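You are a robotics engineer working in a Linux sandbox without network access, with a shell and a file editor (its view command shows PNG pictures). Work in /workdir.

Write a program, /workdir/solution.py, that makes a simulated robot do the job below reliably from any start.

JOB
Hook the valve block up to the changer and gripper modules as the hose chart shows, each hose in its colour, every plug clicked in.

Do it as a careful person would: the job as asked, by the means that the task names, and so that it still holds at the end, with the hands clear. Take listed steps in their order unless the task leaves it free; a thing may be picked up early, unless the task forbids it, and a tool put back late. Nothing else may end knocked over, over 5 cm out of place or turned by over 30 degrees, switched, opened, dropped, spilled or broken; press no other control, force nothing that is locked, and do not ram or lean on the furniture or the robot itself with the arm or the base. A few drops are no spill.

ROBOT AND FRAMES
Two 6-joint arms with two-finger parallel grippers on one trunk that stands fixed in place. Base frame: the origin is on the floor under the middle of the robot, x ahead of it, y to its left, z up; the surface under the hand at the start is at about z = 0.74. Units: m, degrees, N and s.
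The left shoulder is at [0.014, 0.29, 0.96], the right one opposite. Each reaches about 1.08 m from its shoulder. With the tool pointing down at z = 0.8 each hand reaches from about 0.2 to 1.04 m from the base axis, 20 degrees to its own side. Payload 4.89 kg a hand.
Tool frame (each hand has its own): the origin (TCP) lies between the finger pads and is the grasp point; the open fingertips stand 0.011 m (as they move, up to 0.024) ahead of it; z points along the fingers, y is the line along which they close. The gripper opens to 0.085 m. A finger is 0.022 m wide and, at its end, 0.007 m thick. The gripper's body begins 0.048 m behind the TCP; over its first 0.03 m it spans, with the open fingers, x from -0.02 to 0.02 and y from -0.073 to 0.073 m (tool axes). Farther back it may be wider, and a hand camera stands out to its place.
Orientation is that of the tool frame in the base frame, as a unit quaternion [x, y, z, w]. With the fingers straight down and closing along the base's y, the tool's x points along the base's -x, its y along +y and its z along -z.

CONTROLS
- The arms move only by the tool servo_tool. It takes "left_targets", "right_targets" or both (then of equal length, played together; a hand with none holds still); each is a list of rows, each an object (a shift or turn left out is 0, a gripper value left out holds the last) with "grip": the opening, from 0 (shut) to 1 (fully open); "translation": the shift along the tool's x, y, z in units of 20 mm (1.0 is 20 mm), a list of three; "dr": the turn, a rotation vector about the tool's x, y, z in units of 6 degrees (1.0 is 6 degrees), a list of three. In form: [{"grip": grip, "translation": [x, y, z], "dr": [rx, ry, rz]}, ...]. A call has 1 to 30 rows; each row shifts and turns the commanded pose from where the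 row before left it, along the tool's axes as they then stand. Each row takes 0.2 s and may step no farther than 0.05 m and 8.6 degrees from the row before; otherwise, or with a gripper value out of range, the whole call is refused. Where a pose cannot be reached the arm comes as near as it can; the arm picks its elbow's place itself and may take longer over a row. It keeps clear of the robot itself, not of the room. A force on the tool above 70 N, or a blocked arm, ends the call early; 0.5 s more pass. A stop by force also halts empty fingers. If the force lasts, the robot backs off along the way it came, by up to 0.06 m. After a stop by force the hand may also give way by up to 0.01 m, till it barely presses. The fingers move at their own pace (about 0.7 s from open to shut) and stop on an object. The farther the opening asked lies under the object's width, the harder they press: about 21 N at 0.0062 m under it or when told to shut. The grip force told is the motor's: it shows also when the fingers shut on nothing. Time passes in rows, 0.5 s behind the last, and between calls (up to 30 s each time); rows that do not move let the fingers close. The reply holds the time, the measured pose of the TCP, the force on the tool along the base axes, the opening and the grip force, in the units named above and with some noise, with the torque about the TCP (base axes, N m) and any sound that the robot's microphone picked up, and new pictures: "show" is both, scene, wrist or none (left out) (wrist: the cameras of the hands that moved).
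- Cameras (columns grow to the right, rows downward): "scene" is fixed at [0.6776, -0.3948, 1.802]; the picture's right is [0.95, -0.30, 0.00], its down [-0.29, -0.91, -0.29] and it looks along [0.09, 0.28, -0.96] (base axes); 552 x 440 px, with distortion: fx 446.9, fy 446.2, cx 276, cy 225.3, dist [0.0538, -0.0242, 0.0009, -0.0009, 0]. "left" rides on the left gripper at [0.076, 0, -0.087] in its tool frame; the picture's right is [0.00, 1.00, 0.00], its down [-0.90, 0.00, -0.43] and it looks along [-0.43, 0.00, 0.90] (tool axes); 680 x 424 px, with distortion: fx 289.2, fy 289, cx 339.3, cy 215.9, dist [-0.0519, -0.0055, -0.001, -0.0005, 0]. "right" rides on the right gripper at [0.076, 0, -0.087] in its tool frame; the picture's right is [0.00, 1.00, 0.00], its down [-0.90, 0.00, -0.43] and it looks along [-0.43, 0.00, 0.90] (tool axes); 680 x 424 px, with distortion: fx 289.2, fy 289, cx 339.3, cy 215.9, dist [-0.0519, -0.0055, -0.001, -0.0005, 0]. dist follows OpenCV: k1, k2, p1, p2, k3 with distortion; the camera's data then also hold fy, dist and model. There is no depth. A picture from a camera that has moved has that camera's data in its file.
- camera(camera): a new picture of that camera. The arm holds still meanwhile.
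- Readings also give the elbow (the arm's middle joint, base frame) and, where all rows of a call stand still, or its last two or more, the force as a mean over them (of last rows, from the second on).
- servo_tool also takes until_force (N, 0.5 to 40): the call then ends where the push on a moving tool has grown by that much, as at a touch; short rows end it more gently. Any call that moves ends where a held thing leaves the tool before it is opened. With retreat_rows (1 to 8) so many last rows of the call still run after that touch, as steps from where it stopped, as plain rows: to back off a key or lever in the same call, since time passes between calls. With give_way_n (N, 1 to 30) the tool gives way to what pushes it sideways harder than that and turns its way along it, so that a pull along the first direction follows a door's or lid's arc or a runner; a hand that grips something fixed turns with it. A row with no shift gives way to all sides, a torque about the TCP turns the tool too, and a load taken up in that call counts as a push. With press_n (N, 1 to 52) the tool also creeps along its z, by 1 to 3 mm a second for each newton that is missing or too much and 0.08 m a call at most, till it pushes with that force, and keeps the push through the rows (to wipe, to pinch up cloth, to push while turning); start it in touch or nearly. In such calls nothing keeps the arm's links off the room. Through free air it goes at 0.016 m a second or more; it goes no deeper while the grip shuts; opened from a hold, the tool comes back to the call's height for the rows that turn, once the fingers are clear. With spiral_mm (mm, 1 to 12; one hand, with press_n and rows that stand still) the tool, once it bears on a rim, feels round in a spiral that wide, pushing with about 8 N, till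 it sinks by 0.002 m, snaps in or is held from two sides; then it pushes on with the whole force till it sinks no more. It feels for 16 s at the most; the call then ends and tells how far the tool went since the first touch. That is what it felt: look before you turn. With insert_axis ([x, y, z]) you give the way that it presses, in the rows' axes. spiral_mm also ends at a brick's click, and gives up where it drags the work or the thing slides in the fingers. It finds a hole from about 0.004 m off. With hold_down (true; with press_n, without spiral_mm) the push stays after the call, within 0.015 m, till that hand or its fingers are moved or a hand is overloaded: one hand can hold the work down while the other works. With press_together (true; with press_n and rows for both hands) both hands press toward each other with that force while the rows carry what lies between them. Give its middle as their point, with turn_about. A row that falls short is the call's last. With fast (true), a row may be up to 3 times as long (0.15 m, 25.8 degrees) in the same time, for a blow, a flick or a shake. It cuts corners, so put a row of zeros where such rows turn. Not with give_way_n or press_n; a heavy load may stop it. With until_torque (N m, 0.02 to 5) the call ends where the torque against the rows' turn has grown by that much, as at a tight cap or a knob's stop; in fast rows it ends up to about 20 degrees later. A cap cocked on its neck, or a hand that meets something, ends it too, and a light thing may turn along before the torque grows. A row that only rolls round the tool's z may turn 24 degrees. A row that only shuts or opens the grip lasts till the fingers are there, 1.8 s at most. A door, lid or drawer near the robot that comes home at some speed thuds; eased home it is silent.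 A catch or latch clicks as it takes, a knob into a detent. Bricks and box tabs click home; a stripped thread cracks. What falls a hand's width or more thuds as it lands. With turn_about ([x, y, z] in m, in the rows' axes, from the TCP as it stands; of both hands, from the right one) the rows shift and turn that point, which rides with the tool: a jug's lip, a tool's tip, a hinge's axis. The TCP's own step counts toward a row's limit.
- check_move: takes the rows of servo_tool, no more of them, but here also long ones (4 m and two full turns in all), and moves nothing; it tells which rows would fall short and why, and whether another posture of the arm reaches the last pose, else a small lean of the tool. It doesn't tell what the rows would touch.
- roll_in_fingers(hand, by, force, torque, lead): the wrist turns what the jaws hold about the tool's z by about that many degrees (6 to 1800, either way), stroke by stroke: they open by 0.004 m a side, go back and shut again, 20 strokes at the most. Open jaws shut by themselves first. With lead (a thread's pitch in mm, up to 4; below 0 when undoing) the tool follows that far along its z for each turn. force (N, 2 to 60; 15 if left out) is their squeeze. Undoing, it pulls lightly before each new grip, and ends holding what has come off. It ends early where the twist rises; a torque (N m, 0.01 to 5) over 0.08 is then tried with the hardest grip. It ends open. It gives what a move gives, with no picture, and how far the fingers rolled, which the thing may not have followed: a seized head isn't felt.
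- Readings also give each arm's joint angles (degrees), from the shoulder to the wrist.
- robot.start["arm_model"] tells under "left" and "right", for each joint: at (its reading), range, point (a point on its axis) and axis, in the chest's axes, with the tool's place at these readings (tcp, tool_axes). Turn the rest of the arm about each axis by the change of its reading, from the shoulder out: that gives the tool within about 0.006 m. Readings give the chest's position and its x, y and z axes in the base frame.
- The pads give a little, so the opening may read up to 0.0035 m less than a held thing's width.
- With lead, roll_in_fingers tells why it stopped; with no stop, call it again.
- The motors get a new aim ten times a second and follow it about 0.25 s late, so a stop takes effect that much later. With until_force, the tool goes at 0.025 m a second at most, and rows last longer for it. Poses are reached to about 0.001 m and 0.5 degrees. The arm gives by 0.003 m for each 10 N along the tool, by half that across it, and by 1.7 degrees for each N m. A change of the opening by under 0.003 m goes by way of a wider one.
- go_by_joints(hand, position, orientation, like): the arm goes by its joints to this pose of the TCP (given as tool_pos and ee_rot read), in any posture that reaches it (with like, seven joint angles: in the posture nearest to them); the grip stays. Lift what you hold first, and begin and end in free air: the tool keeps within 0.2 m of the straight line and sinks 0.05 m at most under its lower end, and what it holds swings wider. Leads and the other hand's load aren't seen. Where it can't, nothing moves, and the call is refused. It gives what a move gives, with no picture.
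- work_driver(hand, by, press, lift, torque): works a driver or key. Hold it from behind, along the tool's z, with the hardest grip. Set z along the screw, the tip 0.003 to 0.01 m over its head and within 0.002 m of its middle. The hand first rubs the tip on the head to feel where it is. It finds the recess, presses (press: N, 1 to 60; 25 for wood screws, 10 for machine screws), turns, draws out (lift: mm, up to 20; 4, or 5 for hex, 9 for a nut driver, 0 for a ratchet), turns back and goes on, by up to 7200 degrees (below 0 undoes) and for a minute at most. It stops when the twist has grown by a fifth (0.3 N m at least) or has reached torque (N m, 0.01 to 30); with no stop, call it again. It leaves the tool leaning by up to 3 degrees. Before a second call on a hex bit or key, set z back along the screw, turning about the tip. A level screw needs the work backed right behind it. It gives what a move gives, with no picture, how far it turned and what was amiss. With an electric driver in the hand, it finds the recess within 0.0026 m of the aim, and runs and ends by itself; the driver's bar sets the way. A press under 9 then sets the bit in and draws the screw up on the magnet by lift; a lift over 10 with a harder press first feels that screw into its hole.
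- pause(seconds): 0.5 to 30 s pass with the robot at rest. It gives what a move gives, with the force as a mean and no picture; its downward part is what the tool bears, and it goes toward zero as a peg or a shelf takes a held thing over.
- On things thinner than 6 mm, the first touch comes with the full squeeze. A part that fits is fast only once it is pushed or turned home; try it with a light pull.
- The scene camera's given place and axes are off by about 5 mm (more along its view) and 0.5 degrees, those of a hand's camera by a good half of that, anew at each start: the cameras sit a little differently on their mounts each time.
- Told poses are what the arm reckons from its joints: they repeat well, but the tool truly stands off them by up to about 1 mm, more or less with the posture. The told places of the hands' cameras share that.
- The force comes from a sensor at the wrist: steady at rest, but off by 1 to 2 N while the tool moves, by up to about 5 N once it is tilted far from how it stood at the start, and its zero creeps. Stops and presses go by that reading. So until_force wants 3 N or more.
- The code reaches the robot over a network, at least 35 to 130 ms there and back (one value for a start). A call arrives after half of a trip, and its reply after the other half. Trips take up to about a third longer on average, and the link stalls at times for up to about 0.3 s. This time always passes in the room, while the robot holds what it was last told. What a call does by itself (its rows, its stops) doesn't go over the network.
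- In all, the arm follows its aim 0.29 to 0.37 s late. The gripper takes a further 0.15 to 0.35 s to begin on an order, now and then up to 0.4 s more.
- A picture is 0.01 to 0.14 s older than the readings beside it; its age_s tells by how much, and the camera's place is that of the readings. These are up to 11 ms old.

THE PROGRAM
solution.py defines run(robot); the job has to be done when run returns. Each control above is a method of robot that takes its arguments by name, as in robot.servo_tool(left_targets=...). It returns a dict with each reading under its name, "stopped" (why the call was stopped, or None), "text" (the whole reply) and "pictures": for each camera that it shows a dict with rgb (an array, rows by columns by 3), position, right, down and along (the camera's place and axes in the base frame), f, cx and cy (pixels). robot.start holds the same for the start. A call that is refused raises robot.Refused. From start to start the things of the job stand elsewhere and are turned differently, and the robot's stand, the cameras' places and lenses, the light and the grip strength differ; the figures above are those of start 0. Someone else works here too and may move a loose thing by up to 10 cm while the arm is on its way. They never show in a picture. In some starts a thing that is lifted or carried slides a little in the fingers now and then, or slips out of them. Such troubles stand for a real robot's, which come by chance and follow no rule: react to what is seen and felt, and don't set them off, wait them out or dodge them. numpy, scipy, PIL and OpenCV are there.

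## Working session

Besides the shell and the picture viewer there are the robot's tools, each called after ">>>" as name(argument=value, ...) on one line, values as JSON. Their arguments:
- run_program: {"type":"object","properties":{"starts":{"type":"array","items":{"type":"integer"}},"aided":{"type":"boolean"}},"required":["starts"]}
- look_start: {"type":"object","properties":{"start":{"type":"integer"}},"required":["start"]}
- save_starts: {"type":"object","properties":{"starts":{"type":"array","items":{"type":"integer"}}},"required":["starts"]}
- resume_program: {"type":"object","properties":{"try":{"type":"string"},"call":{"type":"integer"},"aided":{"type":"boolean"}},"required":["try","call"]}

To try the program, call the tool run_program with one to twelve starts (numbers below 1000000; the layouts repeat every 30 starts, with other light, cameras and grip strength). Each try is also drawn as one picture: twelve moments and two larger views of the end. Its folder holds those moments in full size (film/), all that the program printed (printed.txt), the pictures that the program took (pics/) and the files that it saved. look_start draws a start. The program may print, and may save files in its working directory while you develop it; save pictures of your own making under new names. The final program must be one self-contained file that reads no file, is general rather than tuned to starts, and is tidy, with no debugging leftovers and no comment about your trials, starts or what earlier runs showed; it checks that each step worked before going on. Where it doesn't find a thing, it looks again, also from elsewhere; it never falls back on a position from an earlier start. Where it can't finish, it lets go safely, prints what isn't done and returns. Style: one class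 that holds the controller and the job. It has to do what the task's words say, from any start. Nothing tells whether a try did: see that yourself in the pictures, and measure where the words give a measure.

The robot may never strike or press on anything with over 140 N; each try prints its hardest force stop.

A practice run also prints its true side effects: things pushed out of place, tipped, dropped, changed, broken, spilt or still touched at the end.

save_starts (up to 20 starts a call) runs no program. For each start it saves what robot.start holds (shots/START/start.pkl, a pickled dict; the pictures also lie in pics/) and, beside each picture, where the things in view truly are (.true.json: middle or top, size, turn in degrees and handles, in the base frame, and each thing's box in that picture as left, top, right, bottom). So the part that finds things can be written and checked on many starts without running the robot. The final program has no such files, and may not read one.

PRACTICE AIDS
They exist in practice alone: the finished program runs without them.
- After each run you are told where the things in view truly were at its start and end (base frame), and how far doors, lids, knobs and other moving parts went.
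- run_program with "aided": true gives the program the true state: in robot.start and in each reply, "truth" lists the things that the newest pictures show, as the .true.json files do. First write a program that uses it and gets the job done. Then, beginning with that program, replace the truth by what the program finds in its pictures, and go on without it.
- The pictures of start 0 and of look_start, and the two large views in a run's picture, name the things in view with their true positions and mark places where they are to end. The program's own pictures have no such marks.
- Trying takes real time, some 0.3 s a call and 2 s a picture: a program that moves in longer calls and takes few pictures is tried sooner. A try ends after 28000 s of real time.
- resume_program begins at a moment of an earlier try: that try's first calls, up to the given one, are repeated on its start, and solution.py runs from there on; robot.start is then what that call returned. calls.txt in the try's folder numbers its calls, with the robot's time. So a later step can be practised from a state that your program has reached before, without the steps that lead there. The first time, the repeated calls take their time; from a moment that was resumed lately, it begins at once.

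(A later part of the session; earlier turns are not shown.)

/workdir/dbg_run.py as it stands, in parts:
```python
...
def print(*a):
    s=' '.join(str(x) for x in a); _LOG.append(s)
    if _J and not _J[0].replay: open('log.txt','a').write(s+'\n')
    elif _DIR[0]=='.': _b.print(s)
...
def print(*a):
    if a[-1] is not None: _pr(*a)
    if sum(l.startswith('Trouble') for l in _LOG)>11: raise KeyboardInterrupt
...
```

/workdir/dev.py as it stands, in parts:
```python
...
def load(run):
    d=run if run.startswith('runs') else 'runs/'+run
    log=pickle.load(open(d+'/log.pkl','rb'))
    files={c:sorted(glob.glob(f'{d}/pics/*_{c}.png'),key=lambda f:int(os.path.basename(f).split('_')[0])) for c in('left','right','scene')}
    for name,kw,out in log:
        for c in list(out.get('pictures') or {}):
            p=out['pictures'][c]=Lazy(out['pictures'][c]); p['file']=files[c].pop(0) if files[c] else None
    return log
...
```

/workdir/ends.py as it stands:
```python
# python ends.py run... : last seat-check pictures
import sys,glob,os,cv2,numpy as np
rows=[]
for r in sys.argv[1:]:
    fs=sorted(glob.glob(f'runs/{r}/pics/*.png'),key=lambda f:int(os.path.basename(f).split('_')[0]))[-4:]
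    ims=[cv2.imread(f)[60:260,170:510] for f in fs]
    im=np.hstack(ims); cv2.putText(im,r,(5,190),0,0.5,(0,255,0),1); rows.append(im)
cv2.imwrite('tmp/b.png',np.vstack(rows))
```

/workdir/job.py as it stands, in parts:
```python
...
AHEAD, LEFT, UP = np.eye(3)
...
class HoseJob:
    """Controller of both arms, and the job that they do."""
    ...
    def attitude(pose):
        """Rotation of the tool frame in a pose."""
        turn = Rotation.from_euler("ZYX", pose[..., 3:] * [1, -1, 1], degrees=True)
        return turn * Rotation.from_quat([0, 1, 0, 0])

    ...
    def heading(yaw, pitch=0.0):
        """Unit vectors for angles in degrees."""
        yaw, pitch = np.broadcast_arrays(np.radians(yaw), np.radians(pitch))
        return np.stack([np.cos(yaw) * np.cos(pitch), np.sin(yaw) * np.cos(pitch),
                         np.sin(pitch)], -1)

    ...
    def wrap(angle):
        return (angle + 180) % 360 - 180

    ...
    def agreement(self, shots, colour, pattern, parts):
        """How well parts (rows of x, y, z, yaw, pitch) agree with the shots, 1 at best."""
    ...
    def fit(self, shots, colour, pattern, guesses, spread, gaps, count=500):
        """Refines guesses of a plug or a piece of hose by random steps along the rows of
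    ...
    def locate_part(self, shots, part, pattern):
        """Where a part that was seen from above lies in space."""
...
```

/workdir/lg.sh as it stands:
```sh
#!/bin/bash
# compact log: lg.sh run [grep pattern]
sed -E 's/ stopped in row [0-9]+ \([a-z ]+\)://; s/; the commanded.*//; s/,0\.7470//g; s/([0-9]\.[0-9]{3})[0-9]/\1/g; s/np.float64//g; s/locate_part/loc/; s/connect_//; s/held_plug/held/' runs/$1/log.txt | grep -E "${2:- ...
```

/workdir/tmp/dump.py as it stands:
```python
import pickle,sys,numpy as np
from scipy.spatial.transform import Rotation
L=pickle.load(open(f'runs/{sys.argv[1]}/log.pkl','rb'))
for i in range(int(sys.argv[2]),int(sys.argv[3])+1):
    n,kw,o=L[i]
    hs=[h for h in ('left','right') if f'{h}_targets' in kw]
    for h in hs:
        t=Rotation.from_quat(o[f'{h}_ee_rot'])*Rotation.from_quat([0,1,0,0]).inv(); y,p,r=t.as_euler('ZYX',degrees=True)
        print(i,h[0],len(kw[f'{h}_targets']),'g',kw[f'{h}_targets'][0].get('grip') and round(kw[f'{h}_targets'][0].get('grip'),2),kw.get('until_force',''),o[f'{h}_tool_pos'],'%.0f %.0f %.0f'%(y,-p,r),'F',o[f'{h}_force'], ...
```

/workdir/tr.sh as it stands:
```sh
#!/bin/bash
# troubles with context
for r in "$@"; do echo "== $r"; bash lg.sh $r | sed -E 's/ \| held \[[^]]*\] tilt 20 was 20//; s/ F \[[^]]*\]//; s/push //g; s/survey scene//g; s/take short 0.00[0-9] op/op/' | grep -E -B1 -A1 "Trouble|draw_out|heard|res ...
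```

View /workdir/tmp/a.png

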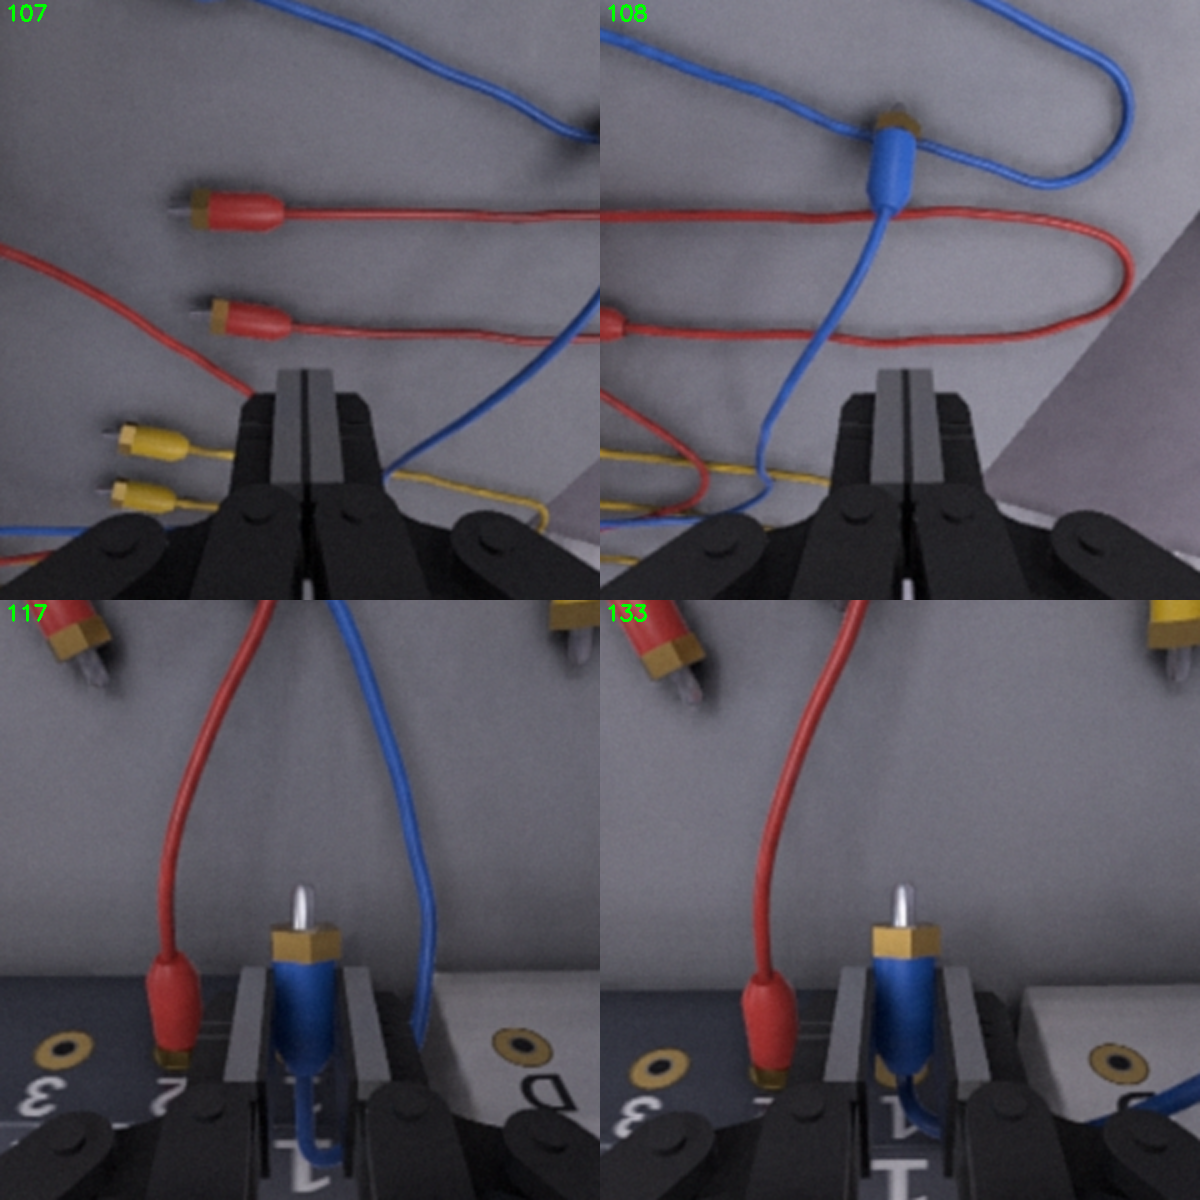

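```bash
cd /workdir; cat rp.py dev.py t_loc4.py; for s in 35 37 38 39 40 42 46 47; do bash tr.sh 013_start$s; done | cut -c1-300
```

```text
# replay a run with the present code: python rp.py run [stop] [quiet]
import sys,os
from dev import *
g={}
exec(open('job.py').read()+open('dbg_base.py').read()+open('dbg_run.py').read(),g)
run=sys.argv[1]; r=Replay(run,int(sys.argv[2]) if len(sys.argv)>2 else None)
if len(sys.argv)>3: g['_DIR'][0]='runs/'+run
else: g['cv2']=type('C',(),{**{k:staticmethod(getattr(cv2,k)) if callable(getattr(cv2,k)) else getattr(cv2,k) for k in dir(cv2) if not k.startswith('_')},'imwrite':staticmethod(lambda *a:0)}); g['_pk']=type('P',(),{'dump':staticmethod(lambda *a:0)})
try: g['run'](r,True)
except Done: pass
if len(sys.argv)>3: open(f'runs/{run}/log2.txt','w').write('\n'.join(g['_LOG']))
import pickle,glob,json,cv2,numpy as np,importlib,os,sys,time
import job
from job import *
np.set_printoptions(suppress=True,precision=4,linewidth=170)
class Lazy(dict):
    def __missing__(s,k):
        if k=='rgb': return cv2.imread(s['file'])[:,:,::-1].copy()
        raise KeyError(k)
def load(run):
    d=run if run.startswith('runs') else 'runs/'+run
    log=pickle.load(open(d+'/log.pkl','rb'))
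    files={c:sorted(glob.glob(f'{d}/pics/*_{c}.png'),key=lambda f:int(os.path.basename(f).split('_')[0])) for c in('left','right','scene')}
    for name,kw,out in log:
        for c in list(out.get('pictures') or {}):
            p=out['pictures'][c]=Lazy(out['pictures'][c]); p['file']=files[c].pop(0) if files[c] else None
    return log
class Done(BaseException): pass
class Replay:
    class Refused(Exception): pass
    def __init__(s,run,stop=None,strict=True):
        s.log=load(run); s.start=s.log[0][2]; s.i=0; s.stop=stop or len(s.log); s.strict=strict
    def __getattr__(s,name):
        def call(**kw):
            s.i+=1
            if s.i>=min(s.stop,len(s.log)): raise Done()
            n,k,out=s.log[s.i]
            if n!=name or set(k)!=set(kw):
                print('DIVERGED at',s.i,n,list(k),name,list(kw)); raise Done()
            return out
        return call
def pics(log,hand=None):
    return [(c,p) for n,k,o in log[1:] for c,p in (o.get('pictures') or {}).items() if hand in(None,c)]
def u8(a): return np.clip(a,0,255).astype(np.uint8)
def save(name,rgb): cv2.imwrite(name,np.ascontiguousarray(u8(rgb)[:,:,::-1]))
def tile(ims,cols):
    h=max(i.shape[0] for i in ims); w=max(i.shape[1] for i in ims); out=[]
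    for i in ims:
        c=np.zeros((h,w,3),np.uint8); c[:i.shape[0],:i.shape[1]]=u8(i if i.ndim==3 else np.dstack([i]*3)); out.append(c)
    while len(out)%cols: out.append(np.zeros((h,w,3),np.uint8))
    return np.vstack([np.hstack(out[i:i+cols]) for i in range(0,len(out),cols)])
def big(a,s): return cv2.resize(np.ascontiguousarray(a),None,fx=s,fy=s,interpolation=cv2.INTER_CUBIC if s>1 else cv2.INTER_AREA)
if os.path.exists('/workdir/tmp/a.png'): os.remove('/workdir/tmp/a.png')
from dev import *
L=sum([pickle.load(open(f,'rb')) for f in sorted(glob.glob('tmp/locs_*.pkl'))],[])
class R: start=pickle.load(open('shots/0/start.pkl','rb'))
j=HoseJob(R); ims=[]; rows=[]
for d in L:
    if 'held' not in d: continue
    shot,pose,held,tilt,o=d['held'][0]; shot.rgb=np.float32(shot.rgb); shot.maps=None
    at=pose[:3]+j.attitude(pose).apply(held); sight=(at-shot.eye)/np.linalg.norm(at-shot.eye); r=[]
    for swing in (0,7):
        spread=[[*0.003*np.cross(sight,LEFT),0,0],[*0.001*LEFT,0,0],[0,0,0,0,swing]]
        p=j.fit([shot],d['fit'].colour,j.plug_pattern,[*at,pose[3],pose[4]-tilt],spread,(2.5,1.8,1.2,0.9,0.7,0.7)); r+=[p.score,p.pitch,(p.at-at)[2]*1000]
    miss=len({u for u,_ in d['push']})>1 or len(d['held'])>1
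    rows.append((d['fit'].colour,miss,*r))
    if miss or r[3]-r[0]>0.08:
        print(d['run'][-2:],d['i'],'RYB'[d['fit'].colour],'p%.0f z%.4f'%(d['fit'].pitch,d['fit'].at[2]),np.round(r,2),[(u,float(x)) for u,x in d['push']])
    if miss and d['run']>'012':
        for h in d['held']:
            s=h[0]; c=np.int32(j.project(s,h[1][:3]+j.attitude(h[1]).apply(held)))
            im=u8(big(np.float32(s.rgb[c[1]-50:c[1]+50,c[0]-45:c[0]+45]),2.5)); cv2.putText(im,f"{d['run'][-2:]}:{d['i']}",(3,15),0,0.5,(0,255,0),1); ims.append(im)
rows=np.array(rows)
for c in range(3):
    m=(rows[:,0]==c)&(rows[:,1]==0); print('RYB'[c],m.sum(),rows[m,2:].mean(0).round(2),rows[m,2:].std(0).round(2))
save('tmp/a.png',tile(ims,6))
== 013_start35
[237] second left B(0.680,0.408 y86 s0.82) B from 1 | loc B(0.681,0.408,0.744 y85 p-2 s0.85) | op 0.014 | 0.006  | 0.009 snap | (6,222,c23.8)
[253] first right R(0.811,-0.106 y-61 s0.85) F 1 | loc R(0.811,-0.106,0.746 y-63 p-2 s0.78) | op 0.013 | servo heard thud the held thing left the tool
Trouble: a move ended early: the held thing left the tool | (6,222,c24.2)
[264] first right R(0.836,-0.116 y-35 s0.87) F 1 | loc R(0.836,-0.115,0.745 y-35 p3 s0.82) | op 0.014 | 0.007  | 0.011 snap | (4,2,c26.1)
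misses: 4
== 013_start37
[282] first right B(0.842,-0.320 y21 s0.80) 7 -1 | loc B(0.842,-0.320,0.746 y19 p-1 s0.85) | op 0.013 | 0.007  | 0.010 snap | (0,1,cinf) | (2,1,cinf) | (0,1,cinf)
Trouble: the hose's other end is not in sight. | check_seats missing 6EJ | (0,1,cinf) | (2,1,cinf) | (0,1,cinf)
[321] draw_out H[B(0.918,0.003,0.744 y0 s0.00) cinf] | loc B(0.585,-0.016,0.753 y-170 p-15 s0.85) | op 0.002 | (1,2,c24.9)
[344] second right B(0.591,-0.060 y-117 s0.85) J from 7 | loc B(0.591,-0.060,0.746 y-115 p1 s0.74) | op 0.013 | 0.007  | 0.011 snap | (2,2,c25.3)
misses: 0
== 013_start38
[282] first left Y(0.899,0.424 y-1 s0.81) E 1 | loc Y(0.899,0.425,0.747 y-1 p6 s0.83) | op 0.014 | held [0.000,-0.0,0.000] tilt 28 was 28 | 0.000  | 0.000  | 0.000  | 0.000  | held [0.002,0.0,0.001] tilt 35 was 28 | 0.000  | 0.001  | 0.001  | 0.001 
Trouble: the plug would not click in. | (4,22,c19.7)
[322] first right Y(0.769,-0.149 y-3 s0.82) E 1 | loc Y(0.768,-0.149,0.748 y-6 p0 s0.77) | op 0.014 | 0.000  | 0.006  | 0.009 snap | (2,2,c25.6)
--
[362] first left R(0.788,0.145 y7 s0.69) 5 -1 | loc R(0.788,0.145,0.746 y2 p-10 s0.62) | cover 80
Trouble: the plug can't be got at. | (2,2,c23.0)
[367] first right R(0.786,0.098 y21 s0.91) F 1 | loc R(0.787,0.099,0.747 y20 p0 s0.88) | op 0.014 | 0.007  | 0.009 snap | (1,2,c26.1)
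misses: 9
== 013_start39
[283] first right B(0.845,-0.362 y9 s0.86) J 1 | loc B(0.845,-0.362,0.746 y7 p0 s0.89) | op 0.014 | 0.008  | 0.010 snap | (0,1,cinf) | (1,1,cinf) | (0,1,cinf)
Trouble: the hose's other end is not in sight. | check_seats missing 67E | (1,1,cinf) | (2,1,cinf) | (0,1,cinf)
[320] draw_out H[B(0.916,-0.346,0.744 y0 s0.00) cinf] | loc B(0.574,-0.258,0.749 y166 p-14 s0.82) | op 0.003 | (1,2,c25.3)
[341] second right B(0.672,-0.171 y85 s0.87) 7 from J | loc B(0.674,-0.172,0.746 y85 p-1 s0.85) | op 0.013 | 0.007  | 0.010 snap | (2,2,c25.3)
misses: 1
== 013_start40
[245] first left Y(0.775,0.371 y-17 s0.85) D -1 | loc Y(0.775,0.372,0.747 y-15 p9 s0.73) | op 0.014 | 0.006  | 0.016  | 0.016  | 0.016 
Trouble: a move ended early: the held thing left the tool | (6,222,c14.3)
[270] first left Y(0.897,0.211 y-0 s0.61) D -1 | loc Y(0.885,0.217,0.770 y8 p27 s0.79)
Trouble: the plug is not where it was seen. | (7,222,c17.6)
[275] first left B(0.852,0.031 y7 s0.84) B -1 | loc B(0.852,0.031,0.745 y8 p-2 s0.87) | op 0.014 | 0.009  | 0.016 snap | (3,2,c25.4)
--
[312] first left Y(0.753,0.013 y-56 s0.80) 3 1 | loc Y(0.753,0.012,0.746 y-55 p4 s0.74) | op 0.014 | 0.006  | 0.016  | 0.016  | 0.016  | 0.001  | 0.016  | 0.016  | held [0.014,0.0,0.010] tilt 16 was 20 | 0.006  | 0.006  | 0.006  | 0.006  | 0.006  | 0.006  | 0.006  | 0.006 
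Trouble: the plug would not click in. | (5,22,c23.9)
[356] first left Y(0.687,0.349 y84 s0.85) D -1 | loc Y(0.687,0.350,0.746 y86 p5 s0.84) | op 0.014 | 0.008  | 0.016 snap | (2,2,c25.8)
misses: 1
== 013_start42
[245] first right R(0.778,0.068 y21 s0.89) F 1 | loc R(0.777,0.069,0.746 y20 p3 s0.91)
Trouble: something is in the fingers' way. | (6,222,c23.9)
[256] first right R(0.772,0.094 y16 s0.66) 5 -1 | loc R(0.771,0.094,0.746 y13 p1 s0.75) | op 0.014 | 0.005  | 0.009 snap | (4,2,c26.0)
misses: 0
== 013_start46
[320] first right Y(0.854,-0.311 y-1 s0.71) 9 -1 | loc Y(0.855,-0.312,0.744 y-8 p-2 s0.55)
Trouble: something is in the fingers' way. | (1,1,cinf)
[331] first right Y(0.864,-0.326 y5 s0.57) H 1 | loc Y(0.864,-0.328,0.748 y0 p8 s0.56) | cover 104
Trouble: the plug can't be got at. | (2,1,cinf)
[336] draw_out H[Y(0.853,-0.311 y-1 s0.72) cinf] | loc Y(0.751,-0.319,0.742 y-4 p1 s0.96) | op 0.003 | (2,2,c22.5)
[358] first right Y(0.701,0.008 y83 s0.88) 9 -1 | loc Y(0.701,0.008,0.746 y83 p2 s0.84) | op 0.014 | 0.006  | 0.009 snap | (3,12,c19.6)
misses: 0
== 013_start47
[59] first left B(0.797,-0.054 y-45 s0.67) 4 1 | loc B(0.796,-0.053,0.745 y-43 p-6 s0.72) | cover 41
Trouble: the plug can't be got at. | (16,22222222,c3.1)
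[64] first left R(0.833,0.212 y-20 s0.87) 5 -1 | loc R(0.834,0.212,0.745 y-19 p-1 s0.86) | op 0.013 | 0.005  | 0.009 snap | (14,222,c19.0)
misses: 0
```

```bash
cd /workdir; bash lg.sh 013_start40 | sed -E 's/ \| held \[[^]]*\] tilt 20 was 20//; s/ F \[[^]]*\]//; s/push //g; s/survey scene.*//g; s/take short 0.00[0-9] op/op/; s/loc [RYB]\([0-9., -]*y-?[0-9]+/(/' | cut -c1-150;  python tmp/dump.py 013_start40 252 268 | cut -c1-150;  python tmp/dump.py 013_start40 322 332 | cut -c1-150; python - <<'E'
import pickle,glob
for r in sorted(glob.glob('/workdir/runs/01[123]*')):
    L=pickle.load(open(r+'/log.pkl','rb'))
    import numpy as np
    print(r[-11:],[round(float(np.median([o[h+'_finger_force'] for n,k,o in L if 0.012<o[h+'_opening']<0.015])),0) for h in ('left','right')],end='; ')
E
```

```text
 | read_chart BbArDyCbFrEyJbGrHy | 
[22] first right Y(0.791,-0.242 y18 s0.81) 9 -1 | ( p2 s0.84) | op 0.014 | 0.006  | 0.016 snap | 
[43] second right Y(0.685,-0.378 y-88 s0.71) H from 9 | ( p3 s0.73) | op 0.014 | 0.008  | 0.015 snap | 
[59] first right B(0.825,-0.193 y11 s0.83) J 1 | ( p-2 s0.89) | op 0.014 | 0.008  | 0.016 snap | 
[80] second right B(0.683,-0.056 y84 s0.86) 7 from J | ( p-1 s0.86) | op 0.014 | 0.010  | 0.013 snap | 
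[96] first right R(0.779,-0.053 y-17 s0.95) 8 -1 | ( p-2 s0.90) | op 0.014 | 0.007  | 0.016 snap | 
[117] second right R(0.702,-0.345 y-77 s0.90) G from 8 | ( p10 s0.88) | op 0.014 | 0.007  | 0.011 snap | 
[133] first right R(0.781,-0.002 y15 s0.94) 5 -1 | ( p-1 s0.88) | op 0.014 | 0.008  | 0.011 snap | 
[154] second right R(0.676,-0.241 y-95 s0.89) F from 5 | ( p6 s0.86) | op 0.014 | 0.006  | 0.014 snap | 
[170] first right Y(0.850,0.141 y-15 s0.73) E 1 | ( p1 s0.73) | op 0.014 | held [0.000,-0.0,0.000] tilt 28 was 28 | 0.007  | 0.016 snap | 
[191] second left Y(0.695,0.066 y78 s0.86) 6 from E | ( p2 s0.87) | op 0.014 | 0.008  | 0.013 snap | 
[208] first left R(0.790,0.145 y-0 s0.88) 2 1 | ( p-0 s0.85) | op 0.014 | 0.008  | 0.015 snap | 
[229] second left R(0.683,0.386 y84 s0.89) A from 2 | ( p3 s0.89) | op 0.014 | 0.007  | 0.015 snap | 
[245] first left Y(0.775,0.371 y-17 s0.85) D -1 | ( p9 s0.73) | op 0.014 | 0.006  | 0.016  | 0.016  | 0.016 
Trouble: a move ended early: the held thing left the tool | 
[270] first left Y(0.897,0.211 y-0 s0.61) D -1 | ( p27 s0.79)
Trouble: the plug is not where it was seen. | 
[275] first left B(0.852,0.031 y7 s0.84) B -1 | ( p-2 s0.87) | op 0.014 | 0.009  | 0.016 snap | 
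[296] second left B(0.682,0.023 y-83 s0.81) 1 from B | ( p-3 s0.79) | op 0.014 | 0.008  | 0.016 snap | 
[312] first left Y(0.753,0.013 y-56 s0.80) 3 1 | ( p4 s0.74) | op 0.014 | 0.006  | 0.016  | 0.016  | 0.016  | 0.001  | 0.016  | 0.016  | held [0.014,0
Trouble: the plug would not click in. | 
[356] first left Y(0.687,0.349 y84 s0.85) D -1 | ( p5 s0.84) | op 0.014 | 0.008  | 0.016 snap | 
[377] second left Y(0.698,-0.034 y-82 s0.81) 3 from D | ( p5 s0.80) | op 0.014 | 0.007  | 0.016 snap | 
[393] first right B(0.840,-0.355 y-2 s0.81) 4 -1 | ( p-0 s0.87) | op 0.014 | 0.008  | 0.015 snap | 
[414] second left B(0.669,-0.205 y-84 s0.84) C from 4 | ( p-3 s0.85) | op 0.014 | 0.009  | 0.014 snap | check_seats missing 
252 l 6 g None 12 [0.7628, 0.3751, 0.7679] -16 20 0 F [-1.2, -2.4, 0.6] op 0.0229 0.0  
253 l 1 g 0.0  [0.7628, 0.3751, 0.7679] -16 20 0 F [-1.5, -2.5, 0.5] op 0.0141 20.8  
254 l 8 g None  [0.7624, 0.3752, 0.8653] 0 55 0 F [-2.9, -6.6, -0.8] op 0.0141 20.5  
255 l 10 g None 5 [0.7622, 0.3757, 1.2871] 0 55 0 F [-2.6, -6.9, -0.6] op 0.0141 20.8  
256 l 30 g None  [0.7083, -0.0601, 1.2865] 0 55 0 F [-2.8, -6.0, -0.9] op 0.0141 20.8  
257 l 30 g None  [0.7701, 0.2203, 0.9173] -0 40 0 F [-2.6, -4.6, -0.1] op 0.0141 21.1  
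258 l 5 g None  [0.8474, 0.2204, 0.865] 0 20 -0 F [-0.6, -2.1, 0.1] op 0.0141 20.3  
259 l 3 g None  [0.8587, 0.2199, 0.8278] 0 20 -0 F [-0.9, -2.5, 0.5] op 0.0141 20.1  
260 l 3 g None  [0.8623, 0.2198, 0.7999] -0 20 -0 F [-1.4, -2.6, 0.4] op 0.0141 21.0  
261 l 19 g None 12 [0.8761, 0.2196, 0.7978] -0 19 -0 F [-2.2, -2.3, -1.1] op 0.0141 20.9 stopped in row 14 (left hand): the force on the tool changed 
262 l 10 g None 18 [0.8861, 0.219, 0.8019] -0 20 0 F [-18.0, -2.7, 2.2] op 0.0132 20.5  
263 l 3 g None  [0.8619, 0.2201, 0.8033] 0 21 0 F [-0.2, -2.8, 0.2] op 0.0128 20.7  
264 l 19 g None 12 [0.8858, 0.2206, 0.8051] 0 21 -0 F [-1.4, -1.0, 3.5] op 0.0 10.7 stopped in row 19 (left hand): the force on the tool changed 
265 l 4 g None 18 [0.8863, 0.2206, 0.805] -0 20 0 F [-4.0, -1.6, 2.9] op 0.0 11.2 stopped in row 4 (left hand): the force on the tool changed  
266 l 3 g None  [0.8775, 0.2193, 0.8] 0 20 0 F [-1.8, -2.0, 0.7] op 0.0 11.3 stopped in row 3 (left hand): the held thing left the tool;  
267 l 1 g 0.27  [0.878, 0.2193, 0.8001] 0 20 0 F [-0.8, -2.6, -0.3] op 0.0229 0.0  
268 l 3 g None  [0.8473, 0.2189, 0.8838] 0 20 0 F [-0.4, -2.3, -0.5] op 0.0229 0.0  
322 l 10 g None 5 [0.7464, 0.022, 1.2865] -0 55 0 F [-2.5, -7.3, -1.4] op 0.0141 20.4  
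323 l 30 g None  [0.7102, 0.3646, 1.287] -0 55 0 F [-2.9, -6.8, -1.0] op 0.0141 21.2  
324 l 30 g None  [0.7703, 0.0847, 0.9171] -0 39 -0 F [-2.1, -4.9, -0.3] op 0.0141 20.4  
325 l 5 g None  [0.8469, 0.0846, 0.8652] -0 20 0 F [-1.0, -2.3, -0.4] op 0.0141 20.6  
326 l 3 g None  [0.859, 0.0847, 0.8277] -0 20 -0 F [-1.0, -2.5, 0.2] op 0.0141 20.8  
327 l 3 g None  [0.863, 0.0851, 0.8004] -0 20 -0 F [-0.7, -2.2, -0.1] op 0.0141 20.6  
328 l 18 g None 12 [0.8763, 0.0844, 0.7979] 0 19 0 F [-0.9, -2.6, -1.1] op 0.0141 20.9 stopped in row 13 (left hand): the force on the tool changed 
329 l 10 g None 18 [0.8859, 0.0845, 0.8023] -0 20 0 F [-17.7, -3.6, 1.1] op 0.0132 20.5  
330 l 3 g None  [0.8618, 0.0863, 0.8043] 0 21 0 F [-0.3, -2.4, -0.1] op 0.0128 21.0  
331 l 19 g None 12 [0.8861, 0.0854, 0.8057] 0 20 -0 F [-1.3, -3.1, 2.2] op 0.0 11.1 stopped in row 19 (left hand): the force on the tool changed 
332 l 4 g None 18 [0.886, 0.0856, 0.8055] -0 20 -0 F [-1.0, -3.4, 1.1] op 0.0 16.6 stopped in row 3 (left hand): the held thing left the tool;  
/011_start0 [21.0, 21.0]; 011_start14 [37.0, 37.0]; 012_start31 [30.0, 30.0]; 012_start32 [42.0, 42.0]; 012_start33 [26.0, 26.0]; 012_start34 [37.0, 37.0]; 013_start35 [35.0, 35.0]; 013_start36 [34.0, 34.0]; 013_start37 [41.0, 41.0]; 013_start38 [30.0, 30.0]; 013_start39 [28.0, 28.0]; 013_start40 [21.0, 21.0]; 013_start41 [41.0, nan]; 013_start42 [33.0, 33.0]; 013_start43 [34.0, 34.0]; 013_start45 [34.0, 34.0]; 013_start46 [43.0, 43.0]; 013_start47 [38.0, 38.0]; 
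numpy/_core/fromnumeric.py:3860: RuntimeWarning: Mean of empty slice.
  return _methods._mean(a, axis=axis, dtype=dtype,
numpy/_core/_methods.py:144: RuntimeWarning: invalid value encountered in scalar divide
  ret = ret.dtype.type(ret / rcount)
```

```bash
cd /workdir; cat t_loc.py; ls -la tmp/locs_*; cat dbg_data.py | cut -c1-200 | head; cp job.py tmp/job_v2.py; cp -r parts tmp/parts_v2
```

```text
# collect close looks of runs (replay with the run's own code)
import sys
from dev import *
out=[]
for run in sys.argv[1:]:
    g={}; src=open(f'runs/{run}/solution.py').read(); exec(src[:src.index('import pickle as _pk')],g); J=g['HoseJob']
    f=J.locate_part
    def lp(s,shots,part,pattern):
        o=f(s,shots,part,pattern)
        if pattern==s.plug_pattern: out.append(dict(run=run,i=s.robot.i,shots=[Record(**{**vars(x),'maps':None,'rgb':np.float16(x.rgb)}) for x in shots],rough=part,fit=Record(**{**vars(o),'at':o.at.copy()})))
        return o
    J.locate_part=lp
    h=J.held_plug
    def hp(s,hand,port,held,tilt,swing):
        o=h(s,hand,port,held,tilt,swing); x=s.shot(hand,s.state['pictures'][hand]); x.rgb=np.float16(x.rgb)
        out[-1].setdefault('held',[]).append((x,s.pose(hand),held,tilt,o)); return o
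    J.held_plug=hp
    p=J.push
    def pp(s,*a):
        o=p(s,*a); out[-1].setdefault('push',[]).append((round(a[4][2]*1000),round(o*1000,1))); return o
    J.push=pp
    try: J(Replay(run)).run()
    except Done: pass
pickle.dump(out,open('tmp/locs_%s.pkl'%sys.argv[1],'wb')); print(len(out))
-rw-r--r-- 1 agent agent 102102501 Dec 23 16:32 tmp/locs_011_start0.pkl
-rw-r--r-- 1 agent agent  93449956 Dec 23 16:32 tmp/locs_011_start14.pkl
-rw-r--r-- 1 agent agent 102102484 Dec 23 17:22 tmp/locs_012_start31.pkl
-rw-r--r-- 1 agent agent  93449616 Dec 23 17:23 tmp/locs_012_start32.pkl
-rw-r--r-- 1 agent agent 112485385 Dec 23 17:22 tmp/locs_012_start33.pkl
-rw-r--r-- 1 agent agent  98641479 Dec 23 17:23 tmp/locs_012_start34.pkl
def run(robot):
    r=_Rec(robot); j=HoseJob(r)
    def aimed(at,dist,yaw,elev,beta=14,side=0):
        eye=np.array(at)-dist*j.heading(yaw,-elev)+side*j.heading(yaw+90)
        return j.placed(CAMERA,eye,yaw,90-elev-beta)
    j.make_room('left')
    j.look_from('left',aimed([0.9,0,0.78],0.44,0,22),grip=1)
    j.look_from('left',aimed([0.9,0,0.78],0.44,0,45))
    p0=j.pose('left'); j.state=r.pause(seconds=0.6); print('settle',np.round(j.pose('left')-p0,4))
    for eye,tilt in(([0.84,0,1.0],65),([0.88,0.06,1.0],72)):
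```

```bash
cd /workdir; python ends.py 013_start35 013_start36 013_start37 013_start38 013_start39 013_start40
```

```text
(no output)
```

View /workdir/tmp/b.png

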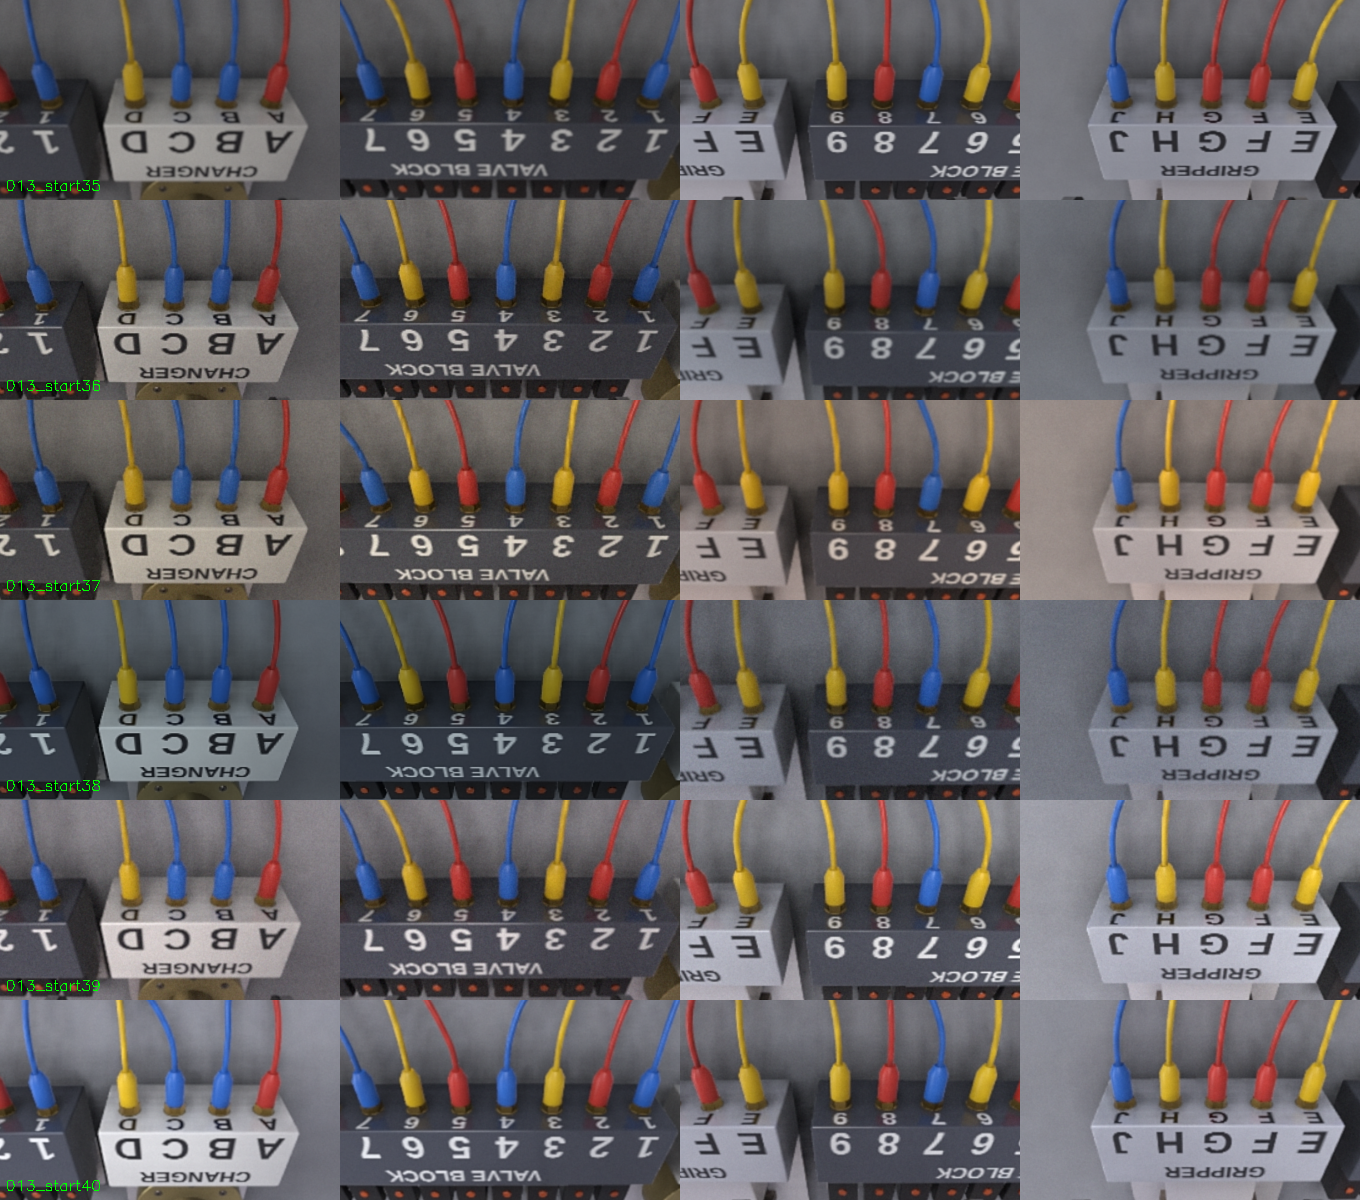

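```bash
cd /workdir; (for s in 41 35 36 37 38 39; do python t_loc.py 013_start$s; done > tmp/o1 2>&1 &) ; for s in 40 42 43 45 46 47; do timeout 280 python t_loc.py 013_start$s; done; cat tmp/o1
```

```text
Trouble: a move ended early: stopped in row 3 (left hand): the held thing left the tool; the commanded pose is now the measured one.
Trouble: the plug is not where it was seen.
Trouble: the plug would not click in.
21
Trouble: something is in the fingers' way.
19
18
18
Trouble: something is in the fingers' way.
Trouble: the plug can't be got at.
20
Trouble: the plug can't be got at.
19
Trouble: the plug would not click in.
Trouble: the hose is not where it was seen.
Trouble: the plug is not where it was seen.
Trouble: a hand ended off its aim.
Trouble: the fingers missed it.
Trouble: the fingers missed it.
Trouble: the fingers missed it.
Trouble: the fingers missed it.
Trouble: the fingers missed it.
Trouble: the fingers missed it.
Trouble: the fingers missed it.
Trouble: the fingers missed it.
15
Trouble: a move ended early: stopped in row 14 (right hand): the held thing left the tool; the commanded pose is now the measured one.
19
18
Trouble: the hose's other end is not in sight.
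18
Trouble: the plug would not click in.
Trouble: the plug can't be got at.
20
Trouble: the hose's other end is not in sight.
18
```

```bash
cd /workdir; cat > t_rev.py <<'E'
from dev import *
class R: start=pickle.load(open('shots/0/start.pkl','rb'))
j=HoseJob(R); rows=[]
def stub(shots,p):
    pat=[(a,c,0,w,0) for a in(-24,-27,-30) for c,w in((0.7,1),(4.5,-0.7))]
    return j.agreement(shots,p.colour,pat,np.array([[*p.at,p.yaw,p.pitch]]))[0]
for f in sorted(glob.glob('tmp/locs_*.pkl')):
  for d in pickle.load(open(f,'rb')):
    for s in d['shots']: s.rgb=np.float32(s.rgb); s.maps=None
    p=d['fit']; ro=d['rough']
    rv=Record(**{**vars(ro),'at':ro.at-0.016*j.heading(ro.yaw),'yaw':ro.yaw+180})
    q=j.locate_part(d['shots'],rv,j.plug_pattern)
    r=[p.score,q.score,stub(d['shots'],p),stub(d['shots'],q),abs(j.wrap(q.yaw-p.yaw)),ro.score]+[np.nan]*2
    if 'held' in d:
        shot,pose,held,tilt,o=d['held'][0]; shot.rgb=np.float32(shot.rgb); shot.maps=None
        at=pose[:3]+j.attitude(pose).apply(held); sight=(at-shot.eye)/np.linalg.norm(at-shot.eye)
        spread=[[*0.003*np.cross(sight,LEFT),0,0],[*0.001*LEFT,0,0],[0,0,0,0,0]]
        r[6]=j.fit([shot],p.colour,j.plug_pattern,[*at,pose[3],pose[4]-tilt],spread,(2.5,1.8,1.2,0.9,0.7,0.7)).score
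        r[7]=j.fit([shot],p.colour,j.plug_pattern,[*at-0.016*AHEAD,pose[3]+180,0],spread,(2.5,1.8,1.2,0.9,0.7,0.7)).score
    rows.append((d['run'][-2:],d['i'],p.colour,p.pitch,q.pitch,r))
pickle.dump(rows,open('tmp/rev.pkl','wb'))
E
time python t_rev.py; python - <<'E'
import pickle,numpy as np
rows=pickle.load(open('/workdir/tmp/rev.pkl','rb')); A=np.array([r[5] for r in rows]); C=np.array([r[2] for r in rows])
np.set_printoptions(suppress=True,precision=2,linewidth=150)
for c in range(3): print(c,(C==c).sum(),'\n',np.nanpercentile(A[C==c],[0,5,50,95,100],axis=0))
for r in rows:
    a=r[5]
    if a[0]-a[1]<0.1 or a[0]<0.62 or a[6]-a[7]<0.1 or a[2]<0.3: print(r[0],r[1],'RYB'[r[2]],round(r[3]),round(r[4]),np.round(a,2))
E
```

```text
0 120 
 [[  0.62   0.47   0.02  -0.1  161.95   0.65   0.45   0.35]
 [  0.77   0.52   0.72  -0.03 173.13   0.7    0.58   0.39]
 [  0.88   0.59   0.93   0.   178.89   0.89   0.64   0.43]
 [  0.91   0.62   0.98   0.   179.96   0.93   0.69   0.45]
 [  0.93   0.73   0.99   0.29 180.     0.95   0.78   0.48]]
1 114 
 [[  0.41   0.4   -0.05  -0.1  172.89   0.56   0.48   0.44]
 [  0.6    0.53   0.41   0.   174.48   0.67   0.52   0.45]
 [  0.8    0.57   0.93   0.09 178.34   0.79   0.58   0.49]
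 [  0.86   0.61   0.99   0.44 179.8    0.86   0.64   0.51]
 [  0.88   0.84   1.     0.87 179.94   0.88   0.67   0.54]]
2 107 
 [[  0.25   0.22   0.    -0.04 170.33   0.51   0.46   0.36]
 [  0.74   0.54   0.71   0.   176.34   0.73   0.55   0.38]
 [  0.85   0.6    0.91   0.   178.89   0.85   0.64   0.43]
 [  0.89   0.62   0.97   0.   179.89   0.9    0.69   0.48]
 [  0.91   0.7    0.99   0.37 180.     0.94   0.71   0.6 ]]
t0 62 Y 6 -19 [  0.73   0.56   0.93   0.   177.46   0.77   0.55   0.48]
t0 86 Y -1 6 [  0.76   0.54   0.98   0.15 179.65   0.81   0.58   0.5 ]
t0 240 Y 4 -8 [  0.78   0.55   0.92   0.   179.46   0.79   0.57   0.5 ]
t0 332 Y 5 -2 [  0.76   0.54   0.93   0.09 178.26   0.68   0.53   0.46]
t0 356 Y 4 -5 [  0.71   0.54   0.84   0.07 177.68   0.7    0.58   0.49]
14 102 Y 6 -6 [  0.81   0.58   0.93   0.1  178.42   0.78   0.48   0.44]
14 126 Y 10 -5 [  0.75   0.54   0.9    0.09 179.77   0.73   0.54   0.46]
14 353 Y -25 14 [  0.66   0.55   0.87   0.03 175.95   0.75   0.6    0.54]
31 99 Y 3 -11 [  0.85   0.59   0.99   0.   177.2    0.86   0.57   0.47]
31 119 Y 4 -6 [  0.72   0.53   0.9    0.1  177.75   0.75   0.57   0.49]
31 184 R 2 -4 [  0.85   0.58   0.87   0.09 178.49   0.86   0.45   0.43]
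31 310 Y 3 -3 [  0.41   0.56  -0.05   0.87 177.15   0.56    nan    nan]
31 315 Y 5 -5 [  0.85   0.6    0.93   0.11 178.96   0.7    0.59   0.49]
32 25 Y 8 -4 [  0.83   0.62   0.91   0.1  178.19   0.8    0.56   0.47]
32 167 Y 5 -4 [  0.85   0.6    0.9    0.11 179.72   0.8    0.55   0.48]
32 186 Y 10 -4 [  0.84   0.59   0.94   0.09 176.62   0.83   0.5    0.45]
32 316 Y 3 3 [  0.82   0.58   0.97   0.09 179.24   0.71   0.57   0.48]
32 336 Y 7 -2 [  0.72   0.56   0.8    0.12 179.7    0.78   0.6    0.5 ]
33 45 Y 7 -6 [  0.79   0.57   0.85   0.09 179.05   0.74   0.56   0.48]
33 119 Y 24 -31 [  0.58   0.84   0.     0.86 178.28   0.67    nan    nan]
33 123 Y 24 -33 [  0.59   0.84   0.     0.72 178.56   0.66    nan    nan]
33 127 Y 25 -29 [  0.6    0.83   0.02   0.62 179.8    0.68    nan    nan]
33 131 Y 28 -31 [  0.6    0.84  -0.     0.78 178.76   0.67    nan    nan]
33 135 Y 25 -34 [  0.6    0.83   0.     0.8  179.21   0.69    nan    nan]
33 160 Y 9 -2 [  0.66   0.55   0.74   0.03 179.05   0.8    0.53   0.49]
34 83 B -7 -5 [  0.89   0.63   0.95   0.   171.61   0.88   0.46   0.38]
34 120 Y 12 -1 [  0.67   0.48   0.85   0.08 172.89   0.68   0.5    0.48]
34 206 Y 2 -9 [  0.83   0.6    0.99   0.   176.31   0.82   0.58   0.5 ]
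35 183 Y 3 2 [  0.81   0.57   0.97   0.1  179.71   0.76   0.57   0.5 ]
35 363 Y -2 7 [  0.79   0.57   0.99   0.34 177.91   0.82   0.51   0.45]
36 65 Y 2 -6 [  0.84   0.61   0.98   0.11 178.28   0.85   0.56   0.49]
36 85 Y 7 -7 [  0.76   0.55   0.88   0.06 178.41   0.77   0.57   0.48]
36 251 Y 3 1 [  0.8    0.59   0.97   0.1  177.96   0.77   0.56   0.47]
36 311 Y 7 -18 [  0.72   0.54   0.85   0.   174.86   0.68   0.57   0.49]
37 119 Y 3 0 [  0.84   0.58   0.99   0.08 178.57   0.82   0.58   0.48]
37 248 Y 4 -7 [  0.81   0.57   0.97   0.1  179.53   0.75   0.58   0.5 ]
37 268 Y 4 -9 [  0.81   0.55   0.92   0.09 176.81   0.79   0.57   0.5 ]
37 363 Y 3 3 [  0.74   0.52   0.94   0.11 179.3    0.83   0.55   0.46]
37 385 Y 3 -7 [  0.87   0.6    0.98   0.11 176.89   0.8    0.61   0.51]
38 82 Y 3 -6 [  0.84   0.59   0.96   0.09 179.26   0.82   0.6    0.5 ]
38 231 Y 6 -4 [  0.71   0.54   0.79   0.   179.65   0.72   0.57   0.5 ]
38 285 Y 6 2 [  0.83   0.6    0.92   0.1  178.35   0.81   0.52   0.45]
38 325 Y 0 -7 [  0.77   0.58   0.93   0.09 176.59   0.82   0.52   0.46]
38 365 R -10 11 [  0.62   0.5    0.02   0.   179.41   0.69    nan    nan]
39 82 Y 8 -19 [  0.73   0.53   0.76   0.   174.61   0.68   0.57   0.48]
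39 156 Y 11 -21 [  0.77   0.57   0.84   0.   175.39   0.73   0.58   0.51]
41 82 B 35 -36 [  0.56   0.67   0.     0.37 178.41   0.51   0.46   0.6 ]
41 150 B -8 3 [  0.25   0.22   0.36   0.06 179.5    0.88    nan    nan]
42 62 Y 3 3 [  0.85   0.61   0.98   0.1  178.64   0.86   0.56   0.47]
42 296 Y 5 4 [  0.76   0.55   0.93   0.1  178.28   0.78   0.52   0.45]
43 118 Y 2 -2 [  0.79   0.57   0.89   0.11 179.86   0.76   0.51   0.44]
43 137 Y 2 -20 [  0.79   0.57   0.97   0.   174.19   0.82   0.59   0.5 ]
43 283 Y 4 3 [  0.79   0.55   0.94   0.1  179.05   0.84   0.6    0.5 ]
43 342 B 0 2 [  0.75   0.54   0.85   0.   179.77   0.76   0.47   0.4 ]
45 119 Y 4 -6 [  0.74   0.55   0.89   0.   179.21   0.75   0.53   0.46]
45 305 Y 12 -6 [  0.82   0.58   0.92   0.09 178.28   0.77   0.56   0.48]
46 323 Y -2 46 [  0.55   0.47   0.62   0.31 175.86   0.71    nan    nan]
46 334 Y 8 -3 [  0.56   0.4    0.88   0.02 177.25   0.57    nan    nan]
46 381 Y 6 -10 [  0.83   0.58   0.9    0.   178.3    0.77   0.56   0.48]
47 162 Y 7 -4 [  0.81   0.57   0.9    0.1  178.95   0.86   0.57   0.49]
47 312 Y 6 -6 [  0.79   0.56   0.9    0.   177.33   0.79   0.57   0.49]
real	0m59.065s
user	0m56.380s
sys	0m3.738s
```

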